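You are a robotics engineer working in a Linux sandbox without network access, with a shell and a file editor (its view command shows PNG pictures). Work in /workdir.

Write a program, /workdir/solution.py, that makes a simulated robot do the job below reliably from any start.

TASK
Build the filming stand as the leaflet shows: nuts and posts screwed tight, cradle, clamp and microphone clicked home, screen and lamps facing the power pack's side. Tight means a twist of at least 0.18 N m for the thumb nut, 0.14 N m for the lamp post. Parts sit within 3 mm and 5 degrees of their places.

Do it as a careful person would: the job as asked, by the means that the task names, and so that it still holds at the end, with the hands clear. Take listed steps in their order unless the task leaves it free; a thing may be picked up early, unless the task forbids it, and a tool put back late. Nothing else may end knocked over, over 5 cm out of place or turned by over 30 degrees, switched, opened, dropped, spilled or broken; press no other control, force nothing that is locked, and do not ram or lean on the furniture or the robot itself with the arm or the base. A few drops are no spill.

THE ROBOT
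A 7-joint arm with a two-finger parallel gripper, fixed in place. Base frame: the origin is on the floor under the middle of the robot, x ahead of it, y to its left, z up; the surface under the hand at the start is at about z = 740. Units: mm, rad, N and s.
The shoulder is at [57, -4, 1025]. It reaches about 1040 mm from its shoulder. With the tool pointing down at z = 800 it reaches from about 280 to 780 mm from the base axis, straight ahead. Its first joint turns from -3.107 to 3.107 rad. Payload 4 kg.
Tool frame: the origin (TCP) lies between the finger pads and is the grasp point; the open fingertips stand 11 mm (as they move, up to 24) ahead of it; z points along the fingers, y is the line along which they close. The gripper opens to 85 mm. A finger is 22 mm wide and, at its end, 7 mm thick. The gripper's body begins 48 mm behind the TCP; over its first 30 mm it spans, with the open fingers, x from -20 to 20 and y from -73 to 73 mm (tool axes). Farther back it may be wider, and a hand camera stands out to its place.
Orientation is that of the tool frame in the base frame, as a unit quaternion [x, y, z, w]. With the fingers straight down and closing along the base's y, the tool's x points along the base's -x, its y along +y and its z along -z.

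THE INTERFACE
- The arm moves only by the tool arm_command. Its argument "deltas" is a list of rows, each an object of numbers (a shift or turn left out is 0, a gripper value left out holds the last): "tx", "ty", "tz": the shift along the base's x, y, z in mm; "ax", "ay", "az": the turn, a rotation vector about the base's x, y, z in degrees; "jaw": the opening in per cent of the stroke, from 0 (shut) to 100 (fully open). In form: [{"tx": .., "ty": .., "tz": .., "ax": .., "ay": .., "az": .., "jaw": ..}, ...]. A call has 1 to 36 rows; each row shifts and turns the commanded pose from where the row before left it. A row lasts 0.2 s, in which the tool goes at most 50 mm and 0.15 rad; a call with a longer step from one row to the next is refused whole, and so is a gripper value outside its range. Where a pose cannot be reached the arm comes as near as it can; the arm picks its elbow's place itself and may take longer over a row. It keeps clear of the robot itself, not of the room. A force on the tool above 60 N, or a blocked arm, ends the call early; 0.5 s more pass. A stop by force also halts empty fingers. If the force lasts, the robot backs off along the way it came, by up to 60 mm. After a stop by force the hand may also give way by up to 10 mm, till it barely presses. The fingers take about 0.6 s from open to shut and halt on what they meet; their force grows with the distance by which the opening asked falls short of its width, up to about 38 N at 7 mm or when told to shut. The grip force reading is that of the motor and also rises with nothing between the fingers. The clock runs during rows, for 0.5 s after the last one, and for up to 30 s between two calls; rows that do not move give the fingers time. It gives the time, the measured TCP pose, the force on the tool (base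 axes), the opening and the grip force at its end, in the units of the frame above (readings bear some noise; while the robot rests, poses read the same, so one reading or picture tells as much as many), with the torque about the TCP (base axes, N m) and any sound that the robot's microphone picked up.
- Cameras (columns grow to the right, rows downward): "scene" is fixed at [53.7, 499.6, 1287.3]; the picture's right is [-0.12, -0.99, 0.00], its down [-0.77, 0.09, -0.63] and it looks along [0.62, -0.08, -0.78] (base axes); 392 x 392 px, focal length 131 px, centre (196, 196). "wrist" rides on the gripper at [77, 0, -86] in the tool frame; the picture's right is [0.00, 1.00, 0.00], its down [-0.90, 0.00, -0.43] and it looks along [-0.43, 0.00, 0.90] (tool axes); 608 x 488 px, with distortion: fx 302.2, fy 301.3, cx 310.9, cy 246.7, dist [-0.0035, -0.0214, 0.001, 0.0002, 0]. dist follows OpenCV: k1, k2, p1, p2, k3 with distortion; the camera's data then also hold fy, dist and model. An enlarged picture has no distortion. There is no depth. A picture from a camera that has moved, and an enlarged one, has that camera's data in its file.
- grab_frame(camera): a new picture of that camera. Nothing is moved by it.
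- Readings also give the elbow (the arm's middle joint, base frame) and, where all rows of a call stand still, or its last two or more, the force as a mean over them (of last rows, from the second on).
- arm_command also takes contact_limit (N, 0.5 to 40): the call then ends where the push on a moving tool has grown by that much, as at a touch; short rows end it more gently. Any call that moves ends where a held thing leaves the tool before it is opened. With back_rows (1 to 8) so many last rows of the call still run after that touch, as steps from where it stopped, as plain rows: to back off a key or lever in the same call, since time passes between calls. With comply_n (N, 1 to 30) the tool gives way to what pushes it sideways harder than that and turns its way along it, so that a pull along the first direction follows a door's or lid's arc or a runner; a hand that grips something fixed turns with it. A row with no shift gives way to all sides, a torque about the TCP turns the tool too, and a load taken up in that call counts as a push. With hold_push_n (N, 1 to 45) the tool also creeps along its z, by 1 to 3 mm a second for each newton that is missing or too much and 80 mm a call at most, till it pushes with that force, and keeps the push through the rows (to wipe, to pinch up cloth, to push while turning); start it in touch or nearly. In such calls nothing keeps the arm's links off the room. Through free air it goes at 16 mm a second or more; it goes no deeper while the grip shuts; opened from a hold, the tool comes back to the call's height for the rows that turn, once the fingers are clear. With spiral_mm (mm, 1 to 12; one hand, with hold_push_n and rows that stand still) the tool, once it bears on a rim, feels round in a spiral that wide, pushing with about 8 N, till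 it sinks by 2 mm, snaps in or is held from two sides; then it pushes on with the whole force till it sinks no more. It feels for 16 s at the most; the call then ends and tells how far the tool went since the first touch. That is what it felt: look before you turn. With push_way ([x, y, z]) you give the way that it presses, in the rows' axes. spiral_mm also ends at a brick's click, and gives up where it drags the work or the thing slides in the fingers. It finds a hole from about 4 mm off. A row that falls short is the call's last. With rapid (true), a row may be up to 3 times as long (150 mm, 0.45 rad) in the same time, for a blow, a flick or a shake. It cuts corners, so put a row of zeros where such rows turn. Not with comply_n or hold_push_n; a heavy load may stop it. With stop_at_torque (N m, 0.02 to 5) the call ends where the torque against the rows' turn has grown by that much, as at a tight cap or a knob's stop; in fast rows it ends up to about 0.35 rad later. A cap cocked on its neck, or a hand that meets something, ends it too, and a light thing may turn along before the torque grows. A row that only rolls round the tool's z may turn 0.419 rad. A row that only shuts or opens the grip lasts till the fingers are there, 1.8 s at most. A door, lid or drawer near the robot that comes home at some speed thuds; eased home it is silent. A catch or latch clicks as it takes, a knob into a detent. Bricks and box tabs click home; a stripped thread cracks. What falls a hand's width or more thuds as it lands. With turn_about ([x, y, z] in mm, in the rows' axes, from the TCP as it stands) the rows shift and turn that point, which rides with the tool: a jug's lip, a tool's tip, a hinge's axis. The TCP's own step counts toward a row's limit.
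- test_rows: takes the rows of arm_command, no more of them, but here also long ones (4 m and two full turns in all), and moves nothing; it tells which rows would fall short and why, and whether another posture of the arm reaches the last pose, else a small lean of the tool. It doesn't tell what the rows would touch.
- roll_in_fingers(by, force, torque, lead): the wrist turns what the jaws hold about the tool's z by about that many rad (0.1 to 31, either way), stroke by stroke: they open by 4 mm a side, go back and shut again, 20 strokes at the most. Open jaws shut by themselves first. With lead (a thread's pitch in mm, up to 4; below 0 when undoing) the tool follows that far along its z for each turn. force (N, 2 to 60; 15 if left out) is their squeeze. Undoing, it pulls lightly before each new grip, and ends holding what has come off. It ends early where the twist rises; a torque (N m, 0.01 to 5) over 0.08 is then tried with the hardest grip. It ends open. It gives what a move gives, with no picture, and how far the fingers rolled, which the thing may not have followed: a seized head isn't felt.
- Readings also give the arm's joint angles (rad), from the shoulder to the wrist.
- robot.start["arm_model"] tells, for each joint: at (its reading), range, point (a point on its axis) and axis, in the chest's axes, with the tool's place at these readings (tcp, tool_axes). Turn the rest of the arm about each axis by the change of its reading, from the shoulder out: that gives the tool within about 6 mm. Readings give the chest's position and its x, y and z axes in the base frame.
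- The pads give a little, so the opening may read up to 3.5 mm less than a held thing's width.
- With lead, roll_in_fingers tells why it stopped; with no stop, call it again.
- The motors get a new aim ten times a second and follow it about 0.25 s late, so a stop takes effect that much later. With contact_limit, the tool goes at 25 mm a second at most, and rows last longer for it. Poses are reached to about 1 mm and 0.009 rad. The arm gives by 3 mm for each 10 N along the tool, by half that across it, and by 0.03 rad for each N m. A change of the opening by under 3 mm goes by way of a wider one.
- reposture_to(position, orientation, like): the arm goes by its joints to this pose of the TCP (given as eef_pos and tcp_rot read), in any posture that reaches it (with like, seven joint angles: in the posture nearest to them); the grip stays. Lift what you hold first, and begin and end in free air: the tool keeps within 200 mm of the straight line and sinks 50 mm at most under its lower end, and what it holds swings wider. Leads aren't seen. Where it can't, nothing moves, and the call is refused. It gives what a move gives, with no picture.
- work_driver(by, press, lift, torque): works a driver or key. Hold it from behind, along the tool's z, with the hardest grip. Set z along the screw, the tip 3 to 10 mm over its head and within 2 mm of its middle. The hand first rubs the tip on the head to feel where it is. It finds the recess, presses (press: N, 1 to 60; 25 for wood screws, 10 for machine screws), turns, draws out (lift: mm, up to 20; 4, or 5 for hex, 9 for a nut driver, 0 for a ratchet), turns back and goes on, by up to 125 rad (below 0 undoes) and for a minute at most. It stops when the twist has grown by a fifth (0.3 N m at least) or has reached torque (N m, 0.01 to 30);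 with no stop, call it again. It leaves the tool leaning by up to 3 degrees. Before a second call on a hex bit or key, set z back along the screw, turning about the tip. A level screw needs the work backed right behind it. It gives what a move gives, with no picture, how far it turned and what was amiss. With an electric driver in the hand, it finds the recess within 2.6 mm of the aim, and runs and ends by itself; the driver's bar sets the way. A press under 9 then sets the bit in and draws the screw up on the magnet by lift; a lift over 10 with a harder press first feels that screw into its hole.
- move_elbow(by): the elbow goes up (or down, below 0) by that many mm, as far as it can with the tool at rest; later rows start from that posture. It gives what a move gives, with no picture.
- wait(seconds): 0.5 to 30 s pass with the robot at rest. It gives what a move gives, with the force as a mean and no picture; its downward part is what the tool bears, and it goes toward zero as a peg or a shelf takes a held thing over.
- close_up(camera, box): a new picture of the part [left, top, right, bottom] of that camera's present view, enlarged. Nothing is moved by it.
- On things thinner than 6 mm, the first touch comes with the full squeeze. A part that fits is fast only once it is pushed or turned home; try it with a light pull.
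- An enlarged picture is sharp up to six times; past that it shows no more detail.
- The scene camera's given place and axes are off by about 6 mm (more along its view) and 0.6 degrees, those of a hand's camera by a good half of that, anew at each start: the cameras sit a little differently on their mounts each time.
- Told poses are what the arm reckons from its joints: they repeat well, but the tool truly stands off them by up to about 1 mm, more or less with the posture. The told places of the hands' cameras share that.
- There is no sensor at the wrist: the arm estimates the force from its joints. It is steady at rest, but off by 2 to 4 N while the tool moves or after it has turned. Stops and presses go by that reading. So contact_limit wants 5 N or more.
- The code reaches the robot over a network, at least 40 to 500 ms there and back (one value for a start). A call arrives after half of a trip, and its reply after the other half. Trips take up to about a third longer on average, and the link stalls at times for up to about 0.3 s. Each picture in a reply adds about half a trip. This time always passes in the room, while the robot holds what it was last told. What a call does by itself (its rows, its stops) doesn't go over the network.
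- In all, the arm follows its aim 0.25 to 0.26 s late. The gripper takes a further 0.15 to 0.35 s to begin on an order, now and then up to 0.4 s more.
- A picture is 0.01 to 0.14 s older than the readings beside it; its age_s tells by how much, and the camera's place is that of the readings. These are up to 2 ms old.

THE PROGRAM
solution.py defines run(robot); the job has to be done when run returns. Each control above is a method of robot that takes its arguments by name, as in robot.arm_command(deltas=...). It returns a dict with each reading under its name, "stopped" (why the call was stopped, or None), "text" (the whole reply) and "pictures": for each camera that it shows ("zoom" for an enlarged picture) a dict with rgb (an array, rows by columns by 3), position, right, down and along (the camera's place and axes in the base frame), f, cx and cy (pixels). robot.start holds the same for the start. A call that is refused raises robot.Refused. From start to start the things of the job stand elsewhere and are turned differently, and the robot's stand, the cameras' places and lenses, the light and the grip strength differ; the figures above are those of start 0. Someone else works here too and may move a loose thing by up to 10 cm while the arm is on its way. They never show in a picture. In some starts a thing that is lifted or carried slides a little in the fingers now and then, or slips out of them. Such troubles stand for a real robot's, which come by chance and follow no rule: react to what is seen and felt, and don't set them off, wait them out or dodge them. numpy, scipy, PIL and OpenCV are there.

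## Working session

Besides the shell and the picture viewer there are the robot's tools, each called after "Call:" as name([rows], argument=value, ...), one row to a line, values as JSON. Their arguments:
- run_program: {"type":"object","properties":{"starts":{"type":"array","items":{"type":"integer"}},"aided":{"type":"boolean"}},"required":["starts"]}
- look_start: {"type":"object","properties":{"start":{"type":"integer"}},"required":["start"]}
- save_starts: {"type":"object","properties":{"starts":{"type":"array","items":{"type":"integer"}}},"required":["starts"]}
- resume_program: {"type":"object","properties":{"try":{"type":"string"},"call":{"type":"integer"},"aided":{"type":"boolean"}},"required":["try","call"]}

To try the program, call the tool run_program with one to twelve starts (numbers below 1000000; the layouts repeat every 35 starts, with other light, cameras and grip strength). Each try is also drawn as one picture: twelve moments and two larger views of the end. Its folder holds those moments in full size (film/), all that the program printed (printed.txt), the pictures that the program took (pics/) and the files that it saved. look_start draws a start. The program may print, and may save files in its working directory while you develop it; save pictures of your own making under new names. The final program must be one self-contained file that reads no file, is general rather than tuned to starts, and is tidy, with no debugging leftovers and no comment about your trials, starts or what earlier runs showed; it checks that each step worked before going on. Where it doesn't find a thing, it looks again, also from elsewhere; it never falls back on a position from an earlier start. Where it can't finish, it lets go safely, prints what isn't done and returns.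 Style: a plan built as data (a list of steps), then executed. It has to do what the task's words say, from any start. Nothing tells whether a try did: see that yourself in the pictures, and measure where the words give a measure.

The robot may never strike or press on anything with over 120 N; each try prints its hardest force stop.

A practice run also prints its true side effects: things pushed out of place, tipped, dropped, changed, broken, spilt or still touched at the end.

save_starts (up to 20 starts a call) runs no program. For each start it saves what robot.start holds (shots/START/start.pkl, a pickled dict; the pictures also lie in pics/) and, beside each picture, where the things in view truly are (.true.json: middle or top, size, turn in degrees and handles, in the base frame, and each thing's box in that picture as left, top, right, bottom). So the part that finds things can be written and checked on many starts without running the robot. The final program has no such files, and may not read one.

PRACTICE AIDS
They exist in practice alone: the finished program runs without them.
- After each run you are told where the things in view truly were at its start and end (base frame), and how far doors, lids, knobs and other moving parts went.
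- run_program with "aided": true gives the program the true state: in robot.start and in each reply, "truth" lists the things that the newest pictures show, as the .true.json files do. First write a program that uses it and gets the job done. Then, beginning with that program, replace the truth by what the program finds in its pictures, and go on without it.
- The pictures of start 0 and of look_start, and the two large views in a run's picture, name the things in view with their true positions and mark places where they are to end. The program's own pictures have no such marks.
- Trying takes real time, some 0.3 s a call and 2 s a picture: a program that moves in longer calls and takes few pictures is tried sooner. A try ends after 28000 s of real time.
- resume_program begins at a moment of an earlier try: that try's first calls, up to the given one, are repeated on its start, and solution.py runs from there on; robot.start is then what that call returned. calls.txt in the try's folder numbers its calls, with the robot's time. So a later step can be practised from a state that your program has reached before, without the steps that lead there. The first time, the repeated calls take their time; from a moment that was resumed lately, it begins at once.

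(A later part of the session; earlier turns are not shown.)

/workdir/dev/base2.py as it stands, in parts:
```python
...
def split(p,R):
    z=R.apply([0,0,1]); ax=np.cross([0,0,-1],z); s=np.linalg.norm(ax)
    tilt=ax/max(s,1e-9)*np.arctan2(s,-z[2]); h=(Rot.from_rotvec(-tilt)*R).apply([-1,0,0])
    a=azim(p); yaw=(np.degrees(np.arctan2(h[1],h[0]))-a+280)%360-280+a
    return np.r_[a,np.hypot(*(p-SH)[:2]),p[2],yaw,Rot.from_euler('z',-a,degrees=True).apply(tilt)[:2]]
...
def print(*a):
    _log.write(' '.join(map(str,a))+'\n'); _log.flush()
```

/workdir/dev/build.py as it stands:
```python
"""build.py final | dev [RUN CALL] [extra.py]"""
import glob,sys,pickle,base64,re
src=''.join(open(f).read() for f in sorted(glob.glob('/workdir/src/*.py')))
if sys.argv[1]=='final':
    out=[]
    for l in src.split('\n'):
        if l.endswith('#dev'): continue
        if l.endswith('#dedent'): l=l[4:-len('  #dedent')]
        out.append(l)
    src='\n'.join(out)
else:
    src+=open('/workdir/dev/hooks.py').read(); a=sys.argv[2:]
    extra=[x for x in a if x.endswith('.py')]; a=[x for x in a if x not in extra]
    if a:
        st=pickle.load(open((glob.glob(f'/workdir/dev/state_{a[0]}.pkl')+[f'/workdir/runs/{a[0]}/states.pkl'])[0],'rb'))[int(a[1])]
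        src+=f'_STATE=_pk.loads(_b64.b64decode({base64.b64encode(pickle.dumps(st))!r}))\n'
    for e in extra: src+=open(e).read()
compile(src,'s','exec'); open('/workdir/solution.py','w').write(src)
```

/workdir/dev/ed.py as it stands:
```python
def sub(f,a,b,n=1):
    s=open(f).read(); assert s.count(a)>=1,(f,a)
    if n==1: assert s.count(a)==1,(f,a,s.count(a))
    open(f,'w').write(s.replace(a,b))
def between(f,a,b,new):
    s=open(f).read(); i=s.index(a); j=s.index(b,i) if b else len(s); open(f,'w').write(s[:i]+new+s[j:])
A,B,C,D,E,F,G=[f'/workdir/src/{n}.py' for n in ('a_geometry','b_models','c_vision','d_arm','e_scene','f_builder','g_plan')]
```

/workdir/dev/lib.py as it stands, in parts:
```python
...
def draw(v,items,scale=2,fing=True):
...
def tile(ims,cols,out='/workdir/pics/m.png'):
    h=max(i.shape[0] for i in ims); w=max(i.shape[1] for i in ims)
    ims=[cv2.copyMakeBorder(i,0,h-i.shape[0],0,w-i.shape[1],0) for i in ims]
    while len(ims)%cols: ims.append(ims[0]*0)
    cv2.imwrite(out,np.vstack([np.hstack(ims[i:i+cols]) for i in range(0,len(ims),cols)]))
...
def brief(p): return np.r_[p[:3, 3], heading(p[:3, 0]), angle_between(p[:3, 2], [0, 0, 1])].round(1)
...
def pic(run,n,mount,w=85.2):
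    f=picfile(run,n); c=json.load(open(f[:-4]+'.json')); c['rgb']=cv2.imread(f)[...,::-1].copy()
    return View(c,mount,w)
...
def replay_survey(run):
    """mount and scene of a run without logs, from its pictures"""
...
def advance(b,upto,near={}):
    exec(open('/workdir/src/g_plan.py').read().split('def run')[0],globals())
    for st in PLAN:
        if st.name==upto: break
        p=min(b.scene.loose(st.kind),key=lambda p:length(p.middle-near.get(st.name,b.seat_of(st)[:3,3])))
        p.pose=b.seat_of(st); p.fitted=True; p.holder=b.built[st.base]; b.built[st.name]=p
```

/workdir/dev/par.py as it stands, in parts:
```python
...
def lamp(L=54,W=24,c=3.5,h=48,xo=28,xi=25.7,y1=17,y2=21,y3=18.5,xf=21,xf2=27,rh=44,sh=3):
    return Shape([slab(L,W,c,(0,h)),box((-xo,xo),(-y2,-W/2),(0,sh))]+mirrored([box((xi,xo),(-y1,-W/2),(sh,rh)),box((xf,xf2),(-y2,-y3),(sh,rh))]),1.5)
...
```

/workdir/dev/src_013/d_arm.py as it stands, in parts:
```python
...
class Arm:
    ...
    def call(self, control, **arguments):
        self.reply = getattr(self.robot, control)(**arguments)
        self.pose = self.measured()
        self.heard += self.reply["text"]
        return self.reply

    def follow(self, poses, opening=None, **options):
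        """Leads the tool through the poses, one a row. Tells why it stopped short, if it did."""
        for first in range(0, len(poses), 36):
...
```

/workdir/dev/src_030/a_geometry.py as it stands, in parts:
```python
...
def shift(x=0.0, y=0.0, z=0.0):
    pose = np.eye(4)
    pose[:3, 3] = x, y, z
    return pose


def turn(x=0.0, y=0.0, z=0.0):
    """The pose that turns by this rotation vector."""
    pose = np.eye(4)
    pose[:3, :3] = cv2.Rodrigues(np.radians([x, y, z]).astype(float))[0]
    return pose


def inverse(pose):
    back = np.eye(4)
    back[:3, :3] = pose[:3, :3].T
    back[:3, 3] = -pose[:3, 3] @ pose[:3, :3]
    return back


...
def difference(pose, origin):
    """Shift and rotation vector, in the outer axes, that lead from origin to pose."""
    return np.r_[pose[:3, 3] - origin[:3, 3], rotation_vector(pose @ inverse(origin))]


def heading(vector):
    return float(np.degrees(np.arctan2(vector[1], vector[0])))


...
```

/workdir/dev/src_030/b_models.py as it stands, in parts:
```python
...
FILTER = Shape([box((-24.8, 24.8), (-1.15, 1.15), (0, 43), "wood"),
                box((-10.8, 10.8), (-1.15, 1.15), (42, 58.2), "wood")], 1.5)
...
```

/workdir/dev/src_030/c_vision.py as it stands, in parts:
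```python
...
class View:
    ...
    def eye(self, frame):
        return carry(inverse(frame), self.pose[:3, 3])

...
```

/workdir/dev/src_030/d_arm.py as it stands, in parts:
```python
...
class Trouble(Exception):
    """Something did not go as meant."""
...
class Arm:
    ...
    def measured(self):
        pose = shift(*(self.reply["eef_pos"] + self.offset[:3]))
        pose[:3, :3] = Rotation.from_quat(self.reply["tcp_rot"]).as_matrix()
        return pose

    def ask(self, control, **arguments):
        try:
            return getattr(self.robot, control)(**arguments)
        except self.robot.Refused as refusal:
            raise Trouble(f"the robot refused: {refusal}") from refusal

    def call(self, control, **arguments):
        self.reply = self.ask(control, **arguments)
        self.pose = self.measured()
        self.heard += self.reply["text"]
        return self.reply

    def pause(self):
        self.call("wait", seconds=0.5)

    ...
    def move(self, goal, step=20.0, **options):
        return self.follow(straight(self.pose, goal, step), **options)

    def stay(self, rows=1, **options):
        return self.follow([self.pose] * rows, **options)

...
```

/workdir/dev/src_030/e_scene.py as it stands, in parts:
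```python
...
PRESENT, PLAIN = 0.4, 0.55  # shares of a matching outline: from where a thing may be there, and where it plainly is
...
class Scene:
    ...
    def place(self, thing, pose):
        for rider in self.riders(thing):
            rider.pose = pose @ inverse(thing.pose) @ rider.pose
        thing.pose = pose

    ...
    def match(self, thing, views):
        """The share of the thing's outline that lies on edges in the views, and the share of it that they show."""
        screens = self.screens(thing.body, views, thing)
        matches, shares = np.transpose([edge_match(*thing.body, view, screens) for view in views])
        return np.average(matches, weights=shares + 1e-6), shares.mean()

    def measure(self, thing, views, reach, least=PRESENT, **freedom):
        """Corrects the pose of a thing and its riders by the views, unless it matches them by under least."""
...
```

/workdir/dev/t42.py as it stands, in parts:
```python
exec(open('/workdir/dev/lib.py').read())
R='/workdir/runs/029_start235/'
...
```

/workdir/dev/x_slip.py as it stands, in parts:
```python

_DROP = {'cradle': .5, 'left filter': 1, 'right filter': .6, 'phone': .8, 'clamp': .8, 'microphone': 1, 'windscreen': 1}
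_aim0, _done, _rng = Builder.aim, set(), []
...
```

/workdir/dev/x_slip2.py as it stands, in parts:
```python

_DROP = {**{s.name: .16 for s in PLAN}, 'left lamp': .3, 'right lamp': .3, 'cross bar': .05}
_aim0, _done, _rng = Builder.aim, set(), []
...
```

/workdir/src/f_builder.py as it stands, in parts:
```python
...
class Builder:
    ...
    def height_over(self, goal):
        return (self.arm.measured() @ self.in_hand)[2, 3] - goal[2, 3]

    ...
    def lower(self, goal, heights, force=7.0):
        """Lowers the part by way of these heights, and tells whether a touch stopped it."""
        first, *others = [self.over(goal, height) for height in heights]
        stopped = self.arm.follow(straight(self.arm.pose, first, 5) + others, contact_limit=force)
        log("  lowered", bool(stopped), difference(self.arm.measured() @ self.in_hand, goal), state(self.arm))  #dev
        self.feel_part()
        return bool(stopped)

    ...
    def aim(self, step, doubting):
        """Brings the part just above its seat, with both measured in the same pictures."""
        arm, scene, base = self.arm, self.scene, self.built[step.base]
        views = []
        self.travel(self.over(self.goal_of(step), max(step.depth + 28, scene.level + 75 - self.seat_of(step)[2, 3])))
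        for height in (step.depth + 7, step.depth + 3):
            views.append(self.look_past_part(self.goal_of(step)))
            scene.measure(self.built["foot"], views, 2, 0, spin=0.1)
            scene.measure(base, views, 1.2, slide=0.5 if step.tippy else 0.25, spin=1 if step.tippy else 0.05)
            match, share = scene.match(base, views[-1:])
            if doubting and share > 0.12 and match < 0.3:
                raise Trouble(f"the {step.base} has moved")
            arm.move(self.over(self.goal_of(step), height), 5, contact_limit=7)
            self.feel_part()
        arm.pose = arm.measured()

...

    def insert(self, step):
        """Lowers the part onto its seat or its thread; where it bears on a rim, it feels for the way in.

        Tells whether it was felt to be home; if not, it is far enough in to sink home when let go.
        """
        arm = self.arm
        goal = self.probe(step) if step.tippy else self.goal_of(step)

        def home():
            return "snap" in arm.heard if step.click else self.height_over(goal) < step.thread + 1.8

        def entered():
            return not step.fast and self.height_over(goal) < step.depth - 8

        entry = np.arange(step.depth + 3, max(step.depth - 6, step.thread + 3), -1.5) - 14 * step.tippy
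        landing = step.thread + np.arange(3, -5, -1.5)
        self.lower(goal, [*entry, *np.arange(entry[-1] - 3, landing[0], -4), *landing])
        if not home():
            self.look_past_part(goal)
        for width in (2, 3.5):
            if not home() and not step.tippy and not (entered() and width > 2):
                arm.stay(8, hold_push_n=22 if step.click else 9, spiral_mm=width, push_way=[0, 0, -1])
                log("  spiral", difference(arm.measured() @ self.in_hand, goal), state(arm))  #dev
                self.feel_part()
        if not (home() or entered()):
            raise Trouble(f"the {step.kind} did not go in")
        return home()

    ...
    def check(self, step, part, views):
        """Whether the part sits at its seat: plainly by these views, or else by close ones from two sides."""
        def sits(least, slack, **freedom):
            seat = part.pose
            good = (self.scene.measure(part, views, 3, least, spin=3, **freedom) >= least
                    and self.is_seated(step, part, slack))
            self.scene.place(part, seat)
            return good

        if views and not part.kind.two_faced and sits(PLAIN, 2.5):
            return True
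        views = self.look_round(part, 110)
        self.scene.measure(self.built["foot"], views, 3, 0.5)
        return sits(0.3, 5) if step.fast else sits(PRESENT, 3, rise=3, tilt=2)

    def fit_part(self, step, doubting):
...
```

View /workdir/pics/m.png

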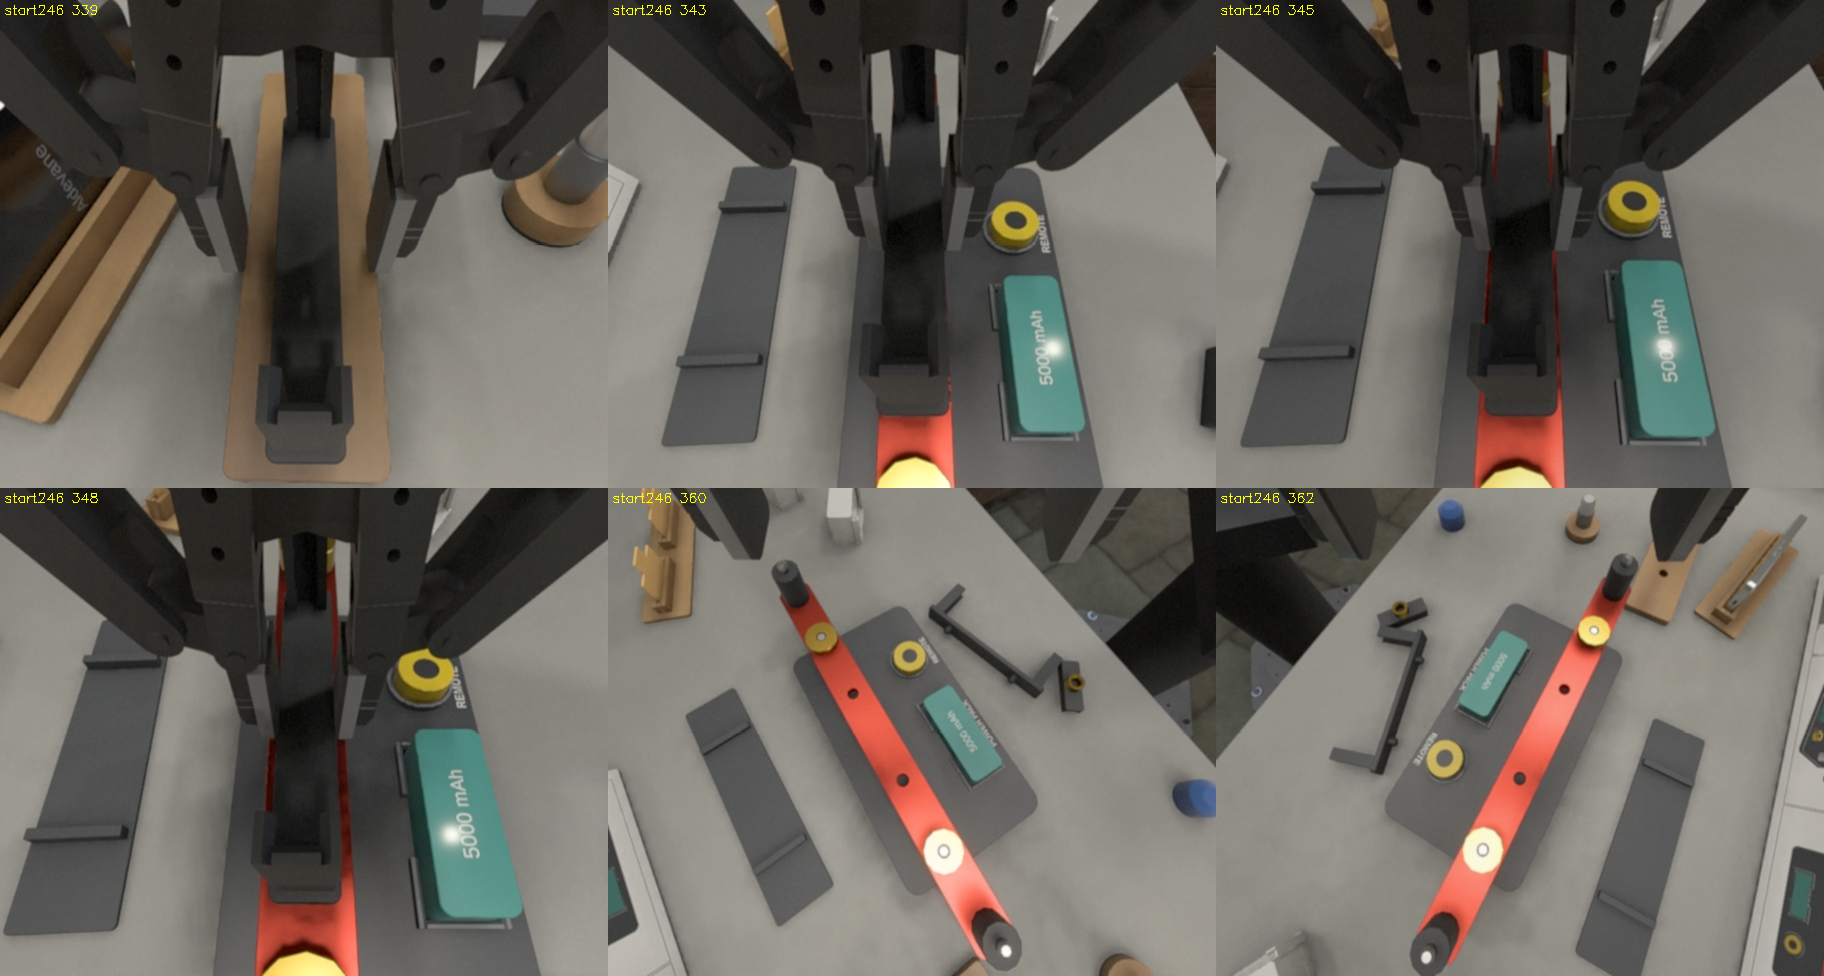

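```bash
cd /workdir; export OMP_NUM_THREADS=1 OPENBLAS_NUM_THREADS=1; cat > dev/t43.py <<'EOF'
exec(open('/workdir/dev/lib.py').read())
def log(*a): pass
run='030_start248'; b=replay_survey(run); print('mount',difference(b.mount.pose,np.eye(4)),'foot',brief(b.built['foot'].pose)); advance(b,'left filter')
sc=b.scene; lamp=b.built['left lamp']; nom=lamp.pose; print('nominal',brief(nom),lamp.middle)
ims=[]
for ns,w in (((337,339),85.2),((387,389),2),((379,),2),((395,397),2),((428,430),2)):
    V=[pic(run,n,b.mount,w) for n in ns]; lamp.pose=nom
    for v in V:
        if w<5: v.fingers.append((FILTER,shift(*v.tool[:3,3])@turn(z=heading(v.tool[:3,0]))@shift(z=-72)))
    f0=b.built['foot'].pose; m=sc.measure(b.built['foot'],V,2,0,spin=.1); print(ns,'foot',difference(b.built['foot'].pose,f0),round(m,2)); sc.place(b.built['foot'],f0); lamp.pose=nom
    m0=sc.match(lamp,V)
    for kw in (dict(reach=1.2,slide=.5,spin=1),dict(reach=3,spin=3),dict(reach=3,spin=3,rise=3,tilt=2)):
        lamp.pose=nom; m=sc.measure(lamp,V,least=0,**kw); print('   ',kw,difference(inverse(nom)@lamp.pose,np.eye(4)),round(m0[0],2),round(m,2))
        if kw['reach']<2 and ns[0]!=428: ims.append(draw(V[-1],[lamp.body]+([V[-1].fingers[-1]] if w<5 else []),1.4,False))
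tile(ims,2)
EOF
(timeout 200 python3 dev/t43.py > /tmp/t43.txt 2>&1 &) ; python3 - <<'EOF'
import glob,re
for f in sorted(glob.glob('runs/02[079]*/log.txt')):
    step='';o=''
    for l in open(f):
        if 'STEP' in l: step=l.split('STEP')[1].strip()
        if step=='cradle' and ('lowered' in l or 'spiral' in l or ' shut' in l):
            v=re.findall(r'\[([^\]]*)\]',l); o+=f" {l.split()[2][:2]}{v[1].split()[2]}/F{v[2].split(',')[2].strip()}{'*' if 'snap' in l else ''}"
    print(f[5:-8],o[:150])
EOF
grep -n -A4 'Kind("cradle"' src/b_models.py; sleep 55; cat /tmp/t43.txt
```

```text
020_start151  sh0.77/F-0.6 lo7.18/F0.8 sp0.11/F-0.5*
020_start152 
020_start154  sh0.25/F0.7 lo0.27/F-0.7*
020_start155  sh-0.37/F1.6 lo0.18/F-1.7*
020_start156  sh0.79/F0.4 lo-0.06/F-0.8*
020_start157  sh0.26/F-2.0 lo0.25/F-1.6*
020_start158  sh-0.06/F-0.5 sh-1.04/F0.6 lo-0.04/F1.8 sh1./F-1.0 lo0.22/F0.1 sh-0.08/F-1.3 lo0.55/F-0.2*
020_start160  sh0.41/F0.5 lo0.21/F-0.7*
020_start161 
020_start162  sh0.74/F0.3 lo0.33/F-0.6*
020_start163  sh-0.17/F0.8 lo0.24/F-1.3*
020_start164  sh-0.27/F0.4 lo-0.1/F-2.9*
027_start210  sh0.3/F-1.8 lo0.36/F-0.7*
027_start212  sh1.22/F2.0
027_start214 
027_start215  sh-0.46/F-2.2 sh1.04/F1.0 lo0.74/F-0.9*
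027_start218  sh-0.93/F-1.8 lo0.38/F1.9*
027_start219  sh-0.18/F-0.8 lo0.53/F-1.2*
027_start223  sh1.28/F-1.0 lo0.4/F-0.9*
027_start224  sh1.32/F0.9 lo0.65/F0.2*
027_start225  sh3.98/F5.7 sh0.36/F2.1 lo0.07/F0.2*
027_start230  sh1.25/F0.3 lo0.1/F-2.5*
029_start212  sh-0.68/F-0.9 sh0.84/F1.0 lo0.35/F-1.2*
029_start214  sh-0.55/F-0.8 sh-0.27/F-1.4 lo0.41/F-0.9*
029_start231  sh1.55/F2.3 sh0.14/F1.3 lo1.2/F0.3 sh1.07/F-0.7 lo0.76/F0.3*
029_start232  sh0.33/F0.7 sh-0.42/F0.2 lo0.1/F0.6*
029_start233  sh1.32/F0.6 lo0.34/F-4.8*
029_start234  sh0.84/F2.2 lo-0.8/F5.0*
029_start235  sh0.02/F1.0 lo0.39/F-1.7*
029_start236  sh-0.37/F-0.2 lo0.73/F-0.6*
029_start237  sh0.82/F-0.9 lo0.35/F-1.6*
029_start238  sh-0.74/F0.1 lo0.42/F1.1*
172:    Kind("cradle", CRADLE, 180, grips=(
173-        Grip((0, 0, 2.5), 1.7, 22, CROSSWISE),
174-        *makeshift(8, 10.3, LENGTHWISE, (-60.15, 0, 28), (60.15, 0, 28)),
175-        *makeshift(4, 22, CROSSWISE, (-28, 0, 2.5), (28, 0, 2.5)),
176-        *makeshift(6, 5, ENDWISE, (0, 0, 2.5)))),
```

View /workdir/pics/m.png

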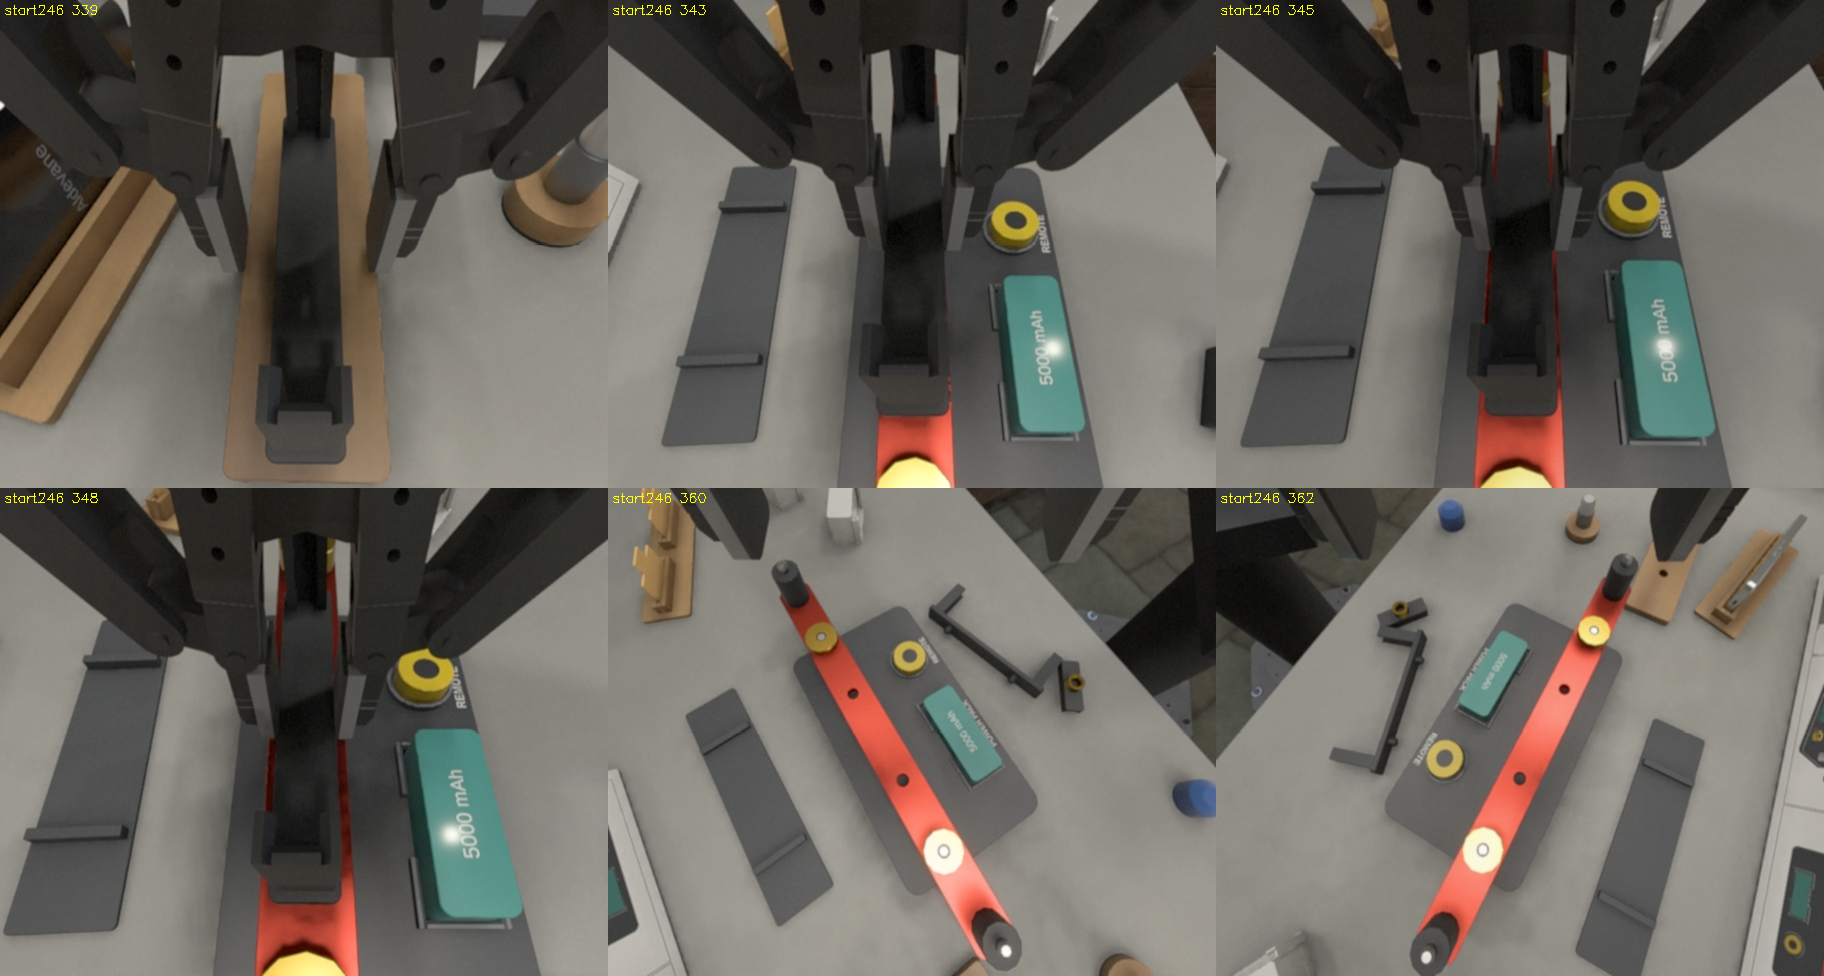

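```bash
cd /workdir; for r in 020_start158 029_start231; do awk '/STEP cradle/{p=1} /STEP left lamp$/{p=0} p' runs/$r/log.txt | grep -E 'lowered|spiral|TROUBLE|INDUCED| hold ' | sed -E "s/ +/ /g; s/joints allow.*//; s/stopped in row.*asked//" | cut -c1-170; echo; done; sleep 15; cat /tmp/t43.txt
```

```text
[291 776] TROUBLE the cradle has slipped out
[325 936] hold [-0.7 0.19 0.46 -0.02 -1.8 0.24] 0.66 0.72 v325a
[326 941] lowered True [ 0.21 -0.09 -0.04 -0. 0.49 -0.14] F[-0.7, 0.5, 1.8] T[0.1, -0.12, 0.09] w10.4 g33.1 
[344 996] hold [-0.17 0.06 -0.08 0.03 -0.39 -0.07] 0.73 0.73 v344a
[345 1000] lowered True [ 0.31 0.45 0.22 0.28 -0.14 0.23] F[-0.7, 0.2, 0.1] T[0.03, -0.17, -0.04] w10.4 g33.1 
[357 1023] hold [-0.25 0.08 0.26 0.07 -0.21 -0.03] 0.51 0.52 v357a
[359 1026] hold [-0.1 0.21 -0.55 0.2 -0.07 0.21] 0.53 0.57 v359a
[361 1032] lowered True [ 0.11 -0.73 0.55 0.03 0.41 -0. ] F[-0.7, -0.3, -0.2] T[0.18, -0.07, 0.07] w22.0 g33.1 

[596 1654] TROUBLE the cradle has slipped out
[657 1864] hold [-0.6 -0. 0.3 0.02 -1.11 -0.07] 0.76 0.77 v657a
[658 1869] lowered True [-0.09 0.66 1.2 0.1 -0.27 0.09] F[-0.6, -0.3, 0.3] T[-0.08, 0.02, 0.0] w10.3 g42.2 
[673 1896] hold [-0.23 0.12 0.24 0.13 -0.09 0.01] 0.59 0.60 v673a
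[675 1900] hold [-0.23 0.14 0.25 0.12 -0.1 0. ] 0.61 0.62 v675a
[677 1906] lowered True [-0.2 0.88 0.76 0.02 -0.4 -0.08] F[-0.5, 3.8, 0.3] T[-0.15, -0.15, -0.08] w22.1 g42.8 
```

```bash
cd /workdir; cat > /tmp/e4.py <<'EOF'
exec(open('/workdir/dev/ed.py').read())
sub(D,'''        try:
            return getattr(self.robot, control)(**arguments)
        except self.robot.Refused as refusal:
            raise Trouble(f"the robot refused: {refusal}") from refusal
''','''        try:
            reply = getattr(self.robot, control)(**arguments)
        except self.robot.Refused as refusal:
            raise Trouble(f"the robot refused: {refusal}") from refusal
        self.heard += reply.get("text") or ""
        return reply
''')
sub(D,'''        self.heard += self.reply["text"]
''','')
sub(F,'''    def insert(self, step):
''','''    def grip_higher(self, goal):
        """Leaves the part at the goal and takes it anew, so that the fingertips can't bear on what is under it."""
        arm = self.arm
        arm.stay(opening=self.grasp.grip.width + 8)
        arm.move(shift(z=12) @ arm.pose, 4)
        arm.pause()
        arm.move(shift(z=1.5 - self.height_over(goal)) @ arm.pose, 3)
        arm.stay(3, opening=0)
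        self.in_hand = inverse(arm.pose) @ shift(z=-self.height_over(goal)) @ arm.pose @ self.in_hand

    def insert(self, step):
''')
sub(F,'''        for width in (2, 3.5):
''','''        for width in (2, 3.5):
            if not home() and step.click and self.height_over(goal) < 1 and width > 2:
                self.grip_higher(goal)
                self.lower(goal, [0, -1.5, -3, -4.5], 12)
''')
EOF
python3 /tmp/e4.py; sleep 20; cat /tmp/t43.txt; pgrep -f t43
```

```text
mount [-4.18 -3.37 13.39 -0.53 -0.32 -0.07] foot [339.3 468.  739.8 -44.7   0. ]
nominal [253.7 592.  841.8 -44.7   0. ] [251.43 589.7  865.67]
(337, 339) foot [-0.41 -0.73  0.    0.    0.   -0.14] 0.81
    {'reach': 1.2, 'slide': 0.5, 'spin': 1} [0. 0. 0. 0. 0. 0.] 0.0 0.0
    {'reach': 3, 'spin': 3} [0. 0. 0. 0. 0. 0.] 0.0 0.0
    {'reach': 3, 'spin': 3, 'rise': 3, 'tilt': 2} [0. 0. 0. 0. 0. 0.] 0.0 0.0
(387, 389) foot [-0.4  -0.72  0.    0.    0.   -0.15] 0.77
    {'reach': 1.2, 'slide': 0.5, 'spin': 1} [0. 0. 0. 0. 0. 0.] 0.0 0.0
    {'reach': 3, 'spin': 3} [0. 0. 0. 0. 0. 0.] 0.0 0.0
    {'reach': 3, 'spin': 3, 'rise': 3, 'tilt': 2} [0. 0. 0. 0. 0. 0.] 0.0 0.0
(379,) foot [0. 0. 0. 0. 0. 0.] 0.0
    {'reach': 1.2, 'slide': 0.5, 'spin': 1} [0. 0. 0. 0. 0. 0.] 0.0 0.0
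    {'reach': 3, 'spin': 3} [0. 0. 0. 0. 0. 0.] 0.0 0.0
    {'reach': 3, 'spin': 3, 'rise': 3, 'tilt': 2} [0. 0. 0. 0. 0. 0.] 0.0 0.0
(395, 397) foot [0. 0. 0. 0. 0. 0.] 0.0
    {'reach': 1.2, 'slide': 0.5, 'spin': 1} [0. 0. 0. 0. 0. 0.] 0.0 0.0
    {'reach': 3, 'spin': 3} [0. 0. 0. 0. 0. 0.] 0.0 0.0
    {'reach': 3, 'spin': 3, 'rise': 3, 'tilt': 2} [0. 0. 0. 0. 0. 0.] 0.0 0.0
(428, 430) foot [0. 0. 0. 0. 0. 0.] 0.0
    {'reach': 1.2, 'slide': 0.5, 'spin': 1} [0. 0. 0. 0. 0. 0.] 0.0 0.0
    {'reach': 3, 'spin': 3} [0. 0. 0. 0. 0. 0.] 0.0 0.0
    {'reach': 3, 'spin': 3, 'rise': 3, 'tilt': 2} [0. 0. 0. 0. 0. 0.] 0.0 0.0
```

```bash
cd /workdir; export OMP_NUM_THREADS=1 OPENBLAS_NUM_THREADS=1; sed -i "s/b.built\['left lamp'\]/b.built['right lamp']/" dev/t43.py; python3 dev/t43.py
```

```text
mount [-4.18 -3.37 13.39 -0.53 -0.32 -0.07] foot [339.3 468.  739.8 -44.7   0. ]
nominal [464.2 383.9 841.8 -44.7   0. ] [461.84 381.51 865.67]
(337, 339) foot [-0.41 -0.73  0.    0.    0.   -0.14] 0.81
    {'reach': 1.2, 'slide': 0.5, 'spin': 1} [ 0.39 -2.09  0.    0.    0.   -0.09] 0.3 0.67
    {'reach': 3, 'spin': 3} [ 0.41 -2.14  0.    0.    0.   -0.12] 0.3 0.67
    {'reach': 3, 'spin': 3, 'rise': 3, 'tilt': 2} [ 0.3  -1.88  0.16  0.36  0.2  -0.09] 0.3 0.68
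(387, 389) foot [-0.4  -0.72  0.    0.    0.   -0.15] 0.77
    {'reach': 1.2, 'slide': 0.5, 'spin': 1} [ 0.33 -2.2   0.   -0.    0.    0.1 ] 0.28 0.71
    {'reach': 3, 'spin': 3} [ 0.35 -2.27  0.   -0.   -0.    0.07] 0.28 0.7
    {'reach': 3, 'spin': 3, 'rise': 3, 'tilt': 2} [ 0.5  -2.51  0.22 -0.43 -0.2   0.11] 0.28 0.72
(379,) foot [0. 0. 0. 0. 0. 0.] 0.0
    {'reach': 1.2, 'slide': 0.5, 'spin': 1} [ 0.63 -1.9  -0.    0.    0.   -0.06] 0.22 0.72
    {'reach': 3, 'spin': 3} [ 0.66 -1.95 -0.    0.    0.   -0.02] 0.22 0.72
    {'reach': 3, 'spin': 3, 'rise': 3, 'tilt': 2} [ 0.51 -1.72  0.1   0.42  0.21 -0.07] 0.22 0.74
(395, 397) foot [0. 0. 0. 0. 0. 0.] 0.0
    {'reach': 1.2, 'slide': 0.5, 'spin': 1} [ 0.59 -1.82  0.   -0.    0.    0.15] 0.24 0.69
    {'reach': 3, 'spin': 3} [ 0.6  -1.86  0.   -0.    0.    0.18] 0.24 0.69
    {'reach': 3, 'spin': 3, 'rise': 3, 'tilt': 2} [ 0.52 -1.96 -0.05 -0.2   0.15  0.23] 0.24 0.69
(428, 430) foot [0. 0. 0. 0. 0. 0.] 0.0
    {'reach': 1.2, 'slide': 0.5, 'spin': 1} [ 0.74 -1.68 -0.    0.    0.    0.11] 0.23 0.68
    {'reach': 3, 'spin': 3} [ 0.72 -2.25  0.   -0.    0.    1.53] 0.23 0.66
    {'reach': 3, 'spin': 3, 'rise': 3, 'tilt': 2} [ 0.65 -2.49 -0.27 -1.09  0.18  0.52] 0.23 0.69
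```

View /workdir/pics/m.png

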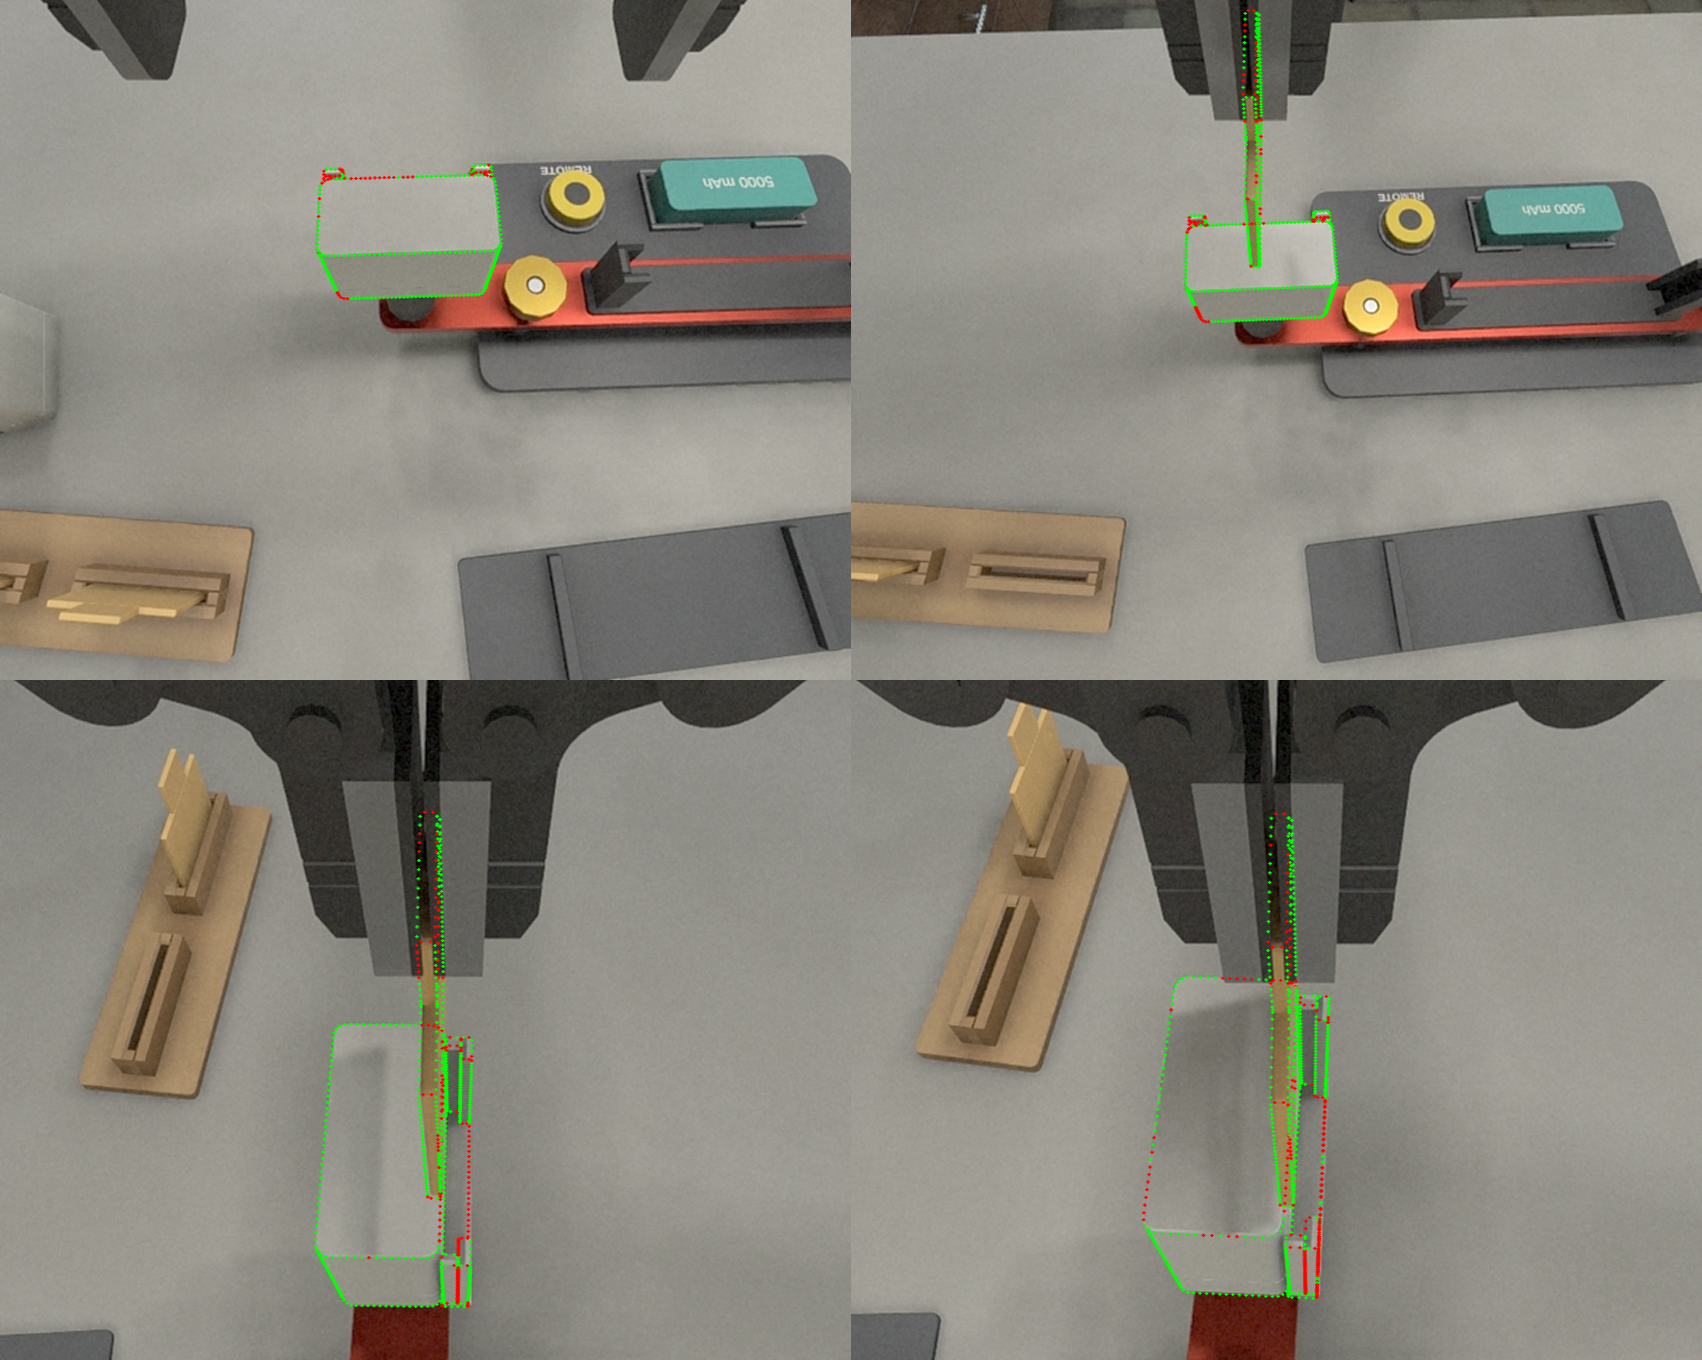

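```bash
cd /workdir; export OMP_NUM_THREADS=1 OPENBLAS_NUM_THREADS=1; cat > /tmp/e5.py <<'EOF'
exec(open('/workdir/dev/ed.py').read())
sub(F,'''        return sits(0.3, 5) if step.fast else sits(PRESENT, 3, rise=3, tilt=2)
''','''        good = sits(0.3, 5) if step.fast else sits(PRESENT, 3, rise=3, tilt=2)
        if good and any(later.tippy and later.base == step.name for later in self.undone):
            self.scene.measure(part, views, 3, PLAIN, spin=3)
        return good
''')
sub(F,'''            match, share = scene.match(base, views[-1:])
''','''            if step.tippy and scene.match(base, views)[0] < PLAIN:
                scene.measure(base, views, 3, PLAIN, spin=3)
            match, share = scene.match(base, views[-1:])
''')
EOF
grep -q 'later.tippy' src/f_builder.py || python3 /tmp/e5.py; grep -c 'grip_higher' src/f_builder.py
cat > dev/t44.py <<'EOF'
exec(open('/workdir/dev/lib.py').read())
def log(*a): pass
run='030_start248'; b=replay_survey(run); advance(b,'left filter')
sc=b.scene; lamp=b.built['right lamp']; nom=lamp.pose
for ns in ((379,),(395,397)):
    V=[pic(run,n,b.mount,2) for n in ns]
    for v in V: v.fingers.append((FILTER,shift(*v.tool[:3,3])@turn(z=heading(v.tool[:3,0]))@shift(z=-72)))
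    for dx,dy,yaw in ((0,0,0),(0,.5,1),(1,1,1),(-1,1,2),(1,0,3),(0,-1,5),(0,-5,-2)):
        lamp.pose=nom@shift(dx,dy)@turn(z=yaw); sc.measure(lamp,V,1.2,slide=.5,spin=1); m=sc.match(lamp,V)[0]; a=difference(inverse(nom)@lamp.pose,np.eye(4))[[0,1,5]]
        if m<PLAIN: sc.measure(lamp,V,3,PLAIN,spin=3)
        print(ns,(dx,dy,yaw),a,round(m,2),'->',difference(inverse(nom)@lamp.pose,np.eye(4))[[0,1,5]],round(sc.match(lamp,V)[0],2))
EOF
python3 dev/t44.py; sed -n '/def grip_higher/,/def run_down/p' src/f_builder.py
```

```text
2
(379,) (0, 0, 0) [ 0.63 -1.9  -0.06] 0.72 -> [ 0.63 -1.9  -0.06] 0.72
(379,) (0, 0.5, 1) [ 0.61 -0.17  3.88] 0.47 -> [ 0.66 -1.95 -0.  ] 0.73
(379,) (1, 1, 1) [1. 1. 1.] 0.27 -> [ 0.66 -1.95 -0.02] 0.72
(379,) (-1, 1, 2) [ 0.4  -0.08  4.04] 0.47 -> [ 0.66 -1.95 -0.  ] 0.73
(379,) (1, 0, 3) [ 0.77 -0.15  4.04] 0.47 -> [ 0.66 -1.95 -0.  ] 0.73
(379,) (0, -1, 5) [ 0.55 -0.2   4.12] 0.47 -> [ 0.66 -1.95 -0.  ] 0.73
(379,) (0, -5, -2) [ 0.54 -3.14 -2.82] 0.47 -> [ 0.66 -1.95 -0.03] 0.72
(395, 397) (0, 0, 0) [ 0.59 -1.82  0.15] 0.69 -> [ 0.59 -1.82  0.15] 0.69
(395, 397) (0, 0.5, 1) [0.73 0.14 4.09] 0.45 -> [0.73 0.14 4.09] 0.45
(395, 397) (1, 1, 1) [1. 1. 1.] 0.29 -> [ 0.6  -1.86  0.22] 0.69
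(395, 397) (-1, 1, 2) [0.59 0.14 4.07] 0.45 -> [0.59 0.14 4.07] 0.45
(395, 397) (1, 0, 3) [0.83 0.11 4.25] 0.45 -> [ 0.6  -1.87  0.23] 0.7
(395, 397) (0, -1, 5) [ 0.52 -0.1   4.68] 0.46 -> [ 0.52 -0.1   4.68] 0.46
(395, 397) (0, -5, -2) [ 0.48 -3.17 -2.71] 0.44 -> [ 0.6  -1.86  0.17] 0.69
    def grip_higher(self, goal):
        """Leaves the part at the goal and takes it anew, so that the fingertips can't bear on what is under it."""
        arm = self.arm
        arm.stay(opening=self.grasp.grip.width + 8)
        arm.move(shift(z=12) @ arm.pose, 4)
        arm.pause()
        arm.move(shift(z=1.5 - self.height_over(goal)) @ arm.pose, 3)
        arm.stay(3, opening=0)
        self.in_hand = inverse(arm.pose) @ shift(z=-self.height_over(goal)) @ arm.pose @ self.in_hand

    def insert(self, step):
        """Lowers the part onto its seat or its thread; where it bears on a rim, it feels for the way in.

        Tells whether it was felt to be home; if not, it is far enough in to sink home when let go.
        """
        arm = self.arm
        goal = self.probe(step) if step.tippy else self.goal_of(step)

        def home():
            return "snap" in arm.heard if step.click else self.height_over(goal) < step.thread + 1.8

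        def entered():
            return not step.fast and self.height_over(goal) < step.depth - 8

        entry = np.arange(step.depth + 3, max(step.depth - 6, step.thread + 3), -1.5) - 14 * step.tippy
        landing = step.thread + np.arange(3, -5, -1.5)
        self.lower(goal, [*entry, *np.arange(entry[-1] - 3, landing[0], -4), *landing])
        if not home():
            self.look_past_part(goal)
        for width in (2, 3.5):
            if not home() and step.click and self.height_over(goal) < 1 and width > 2:
                self.grip_higher(goal)
                self.lower(goal, [0, -1.5, -3, -4.5], 12)
            if not home() and not step.tippy and not (entered() and width > 2):
                arm.stay(8, hold_push_n=22 if step.click else 9, spiral_mm=width, push_way=[0, 0, -1])
                log("  spiral", difference(arm.measured() @ self.in_hand, goal), state(arm))  #dev
                self.feel_part()
        if not (home() or entered()):
            raise Trouble(f"the {step.kind} did not go in")
        return home()

    def run_down(self, step):
```

```bash
cd /workdir; export OMP_NUM_THREADS=1 OPENBLAS_NUM_THREADS=1; cat runs/*/log.txt | grep -oE 'NOTE [a-z_]+ heard' | sort | uniq -c
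cat > /tmp/e6.py <<'EOF'
exec(open('/workdir/dev/ed.py').read())
import shutil; shutil.copy('/workdir/dev/src_030/d_arm.py',D)
between(F,'    def grip_higher(','    def insert(','''    def grip_higher(self):
        """Takes the nearly seated part anew, so that the fingertips can't bear on what is under it."""
        arm, start = self.arm, self.arm.measured()
        arm.stay(opening=self.grasp.grip.width + 8)
        arm.move(shift(z=12) @ start, 4)
        arm.pause()
        arm.move(shift(z=2) @ start, 3)
        arm.stay(3, opening=0)
        self.in_hand = inverse(arm.pose) @ start @ self.in_hand

''')
sub(F,'''self.height_over(goal) < 1 and width > 2:
                self.grip_higher(goal)
''','''self.height_over(goal) < 2.5 and width > 2:
                self.grip_higher()
''')
sub(F,'''            if step.tippy and scene.match(base, views)[0] < PLAIN:
                scene.measure(base, views, 3, PLAIN, spin=3)
''','''            for reach in (3, 5):
                if step.tippy and scene.match(base, views)[0] < PLAIN:
                    scene.measure(base, views, reach, PLAIN, spin=3)
''')
EOF
python3 /tmp/e6.py; python3 dev/build.py final; awk 'length>120' solution.py; diff dev/final_030.py solution.py; cp solution.py dev/final_031.py; cp -r src dev/src_031; python3 -B -c "import solution"
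```

```text
     80 NOTE arm_command heard
      2 NOTE wait heard
2117a2118,2120
>             for reach in (3, 5):
>                 if step.tippy and scene.match(base, views)[0] < PLAIN:
>                     scene.measure(base, views, reach, PLAIN, spin=3)
2141a2145,2154
>     def grip_higher(self):
>         """Takes the nearly seated part anew, so that the fingertips can't bear on what is under it."""
>         arm, start = self.arm, self.arm.measured()
>         arm.stay(opening=self.grasp.grip.width + 8)
>         arm.move(shift(z=12) @ start, 4)
>         arm.pause()
>         arm.move(shift(z=2) @ start, 3)
>         arm.stay(3, opening=0)
>         self.in_hand = inverse(arm.pose) @ start @ self.in_hand
> 
2161a2175,2177
>             if not home() and step.click and self.height_over(goal) < 2.5 and width > 2:
>                 self.grip_higher()
>                 self.lower(goal, [0, -1.5, -3, -4.5], 12)
2222c2238,2241
<         return sits(0.3, 5) if step.fast else sits(PRESENT, 3, rise=3, tilt=2)
---
>         good = sits(0.3, 5) if step.fast else sits(PRESENT, 3, rise=3, tilt=2)
>         if good and any(later.tippy and later.base == step.name for later in self.undone):
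>             self.scene.measure(part, views, 3, PLAIN, spin=3)
>         return good
```

```bash
cd /workdir; cmp solution.py dev/final_031.py && echo same; python3 -c "import solution; print('ok')"; wc solution.py
```

```text
same
ok
  2369  13600 116044 solution.py
```

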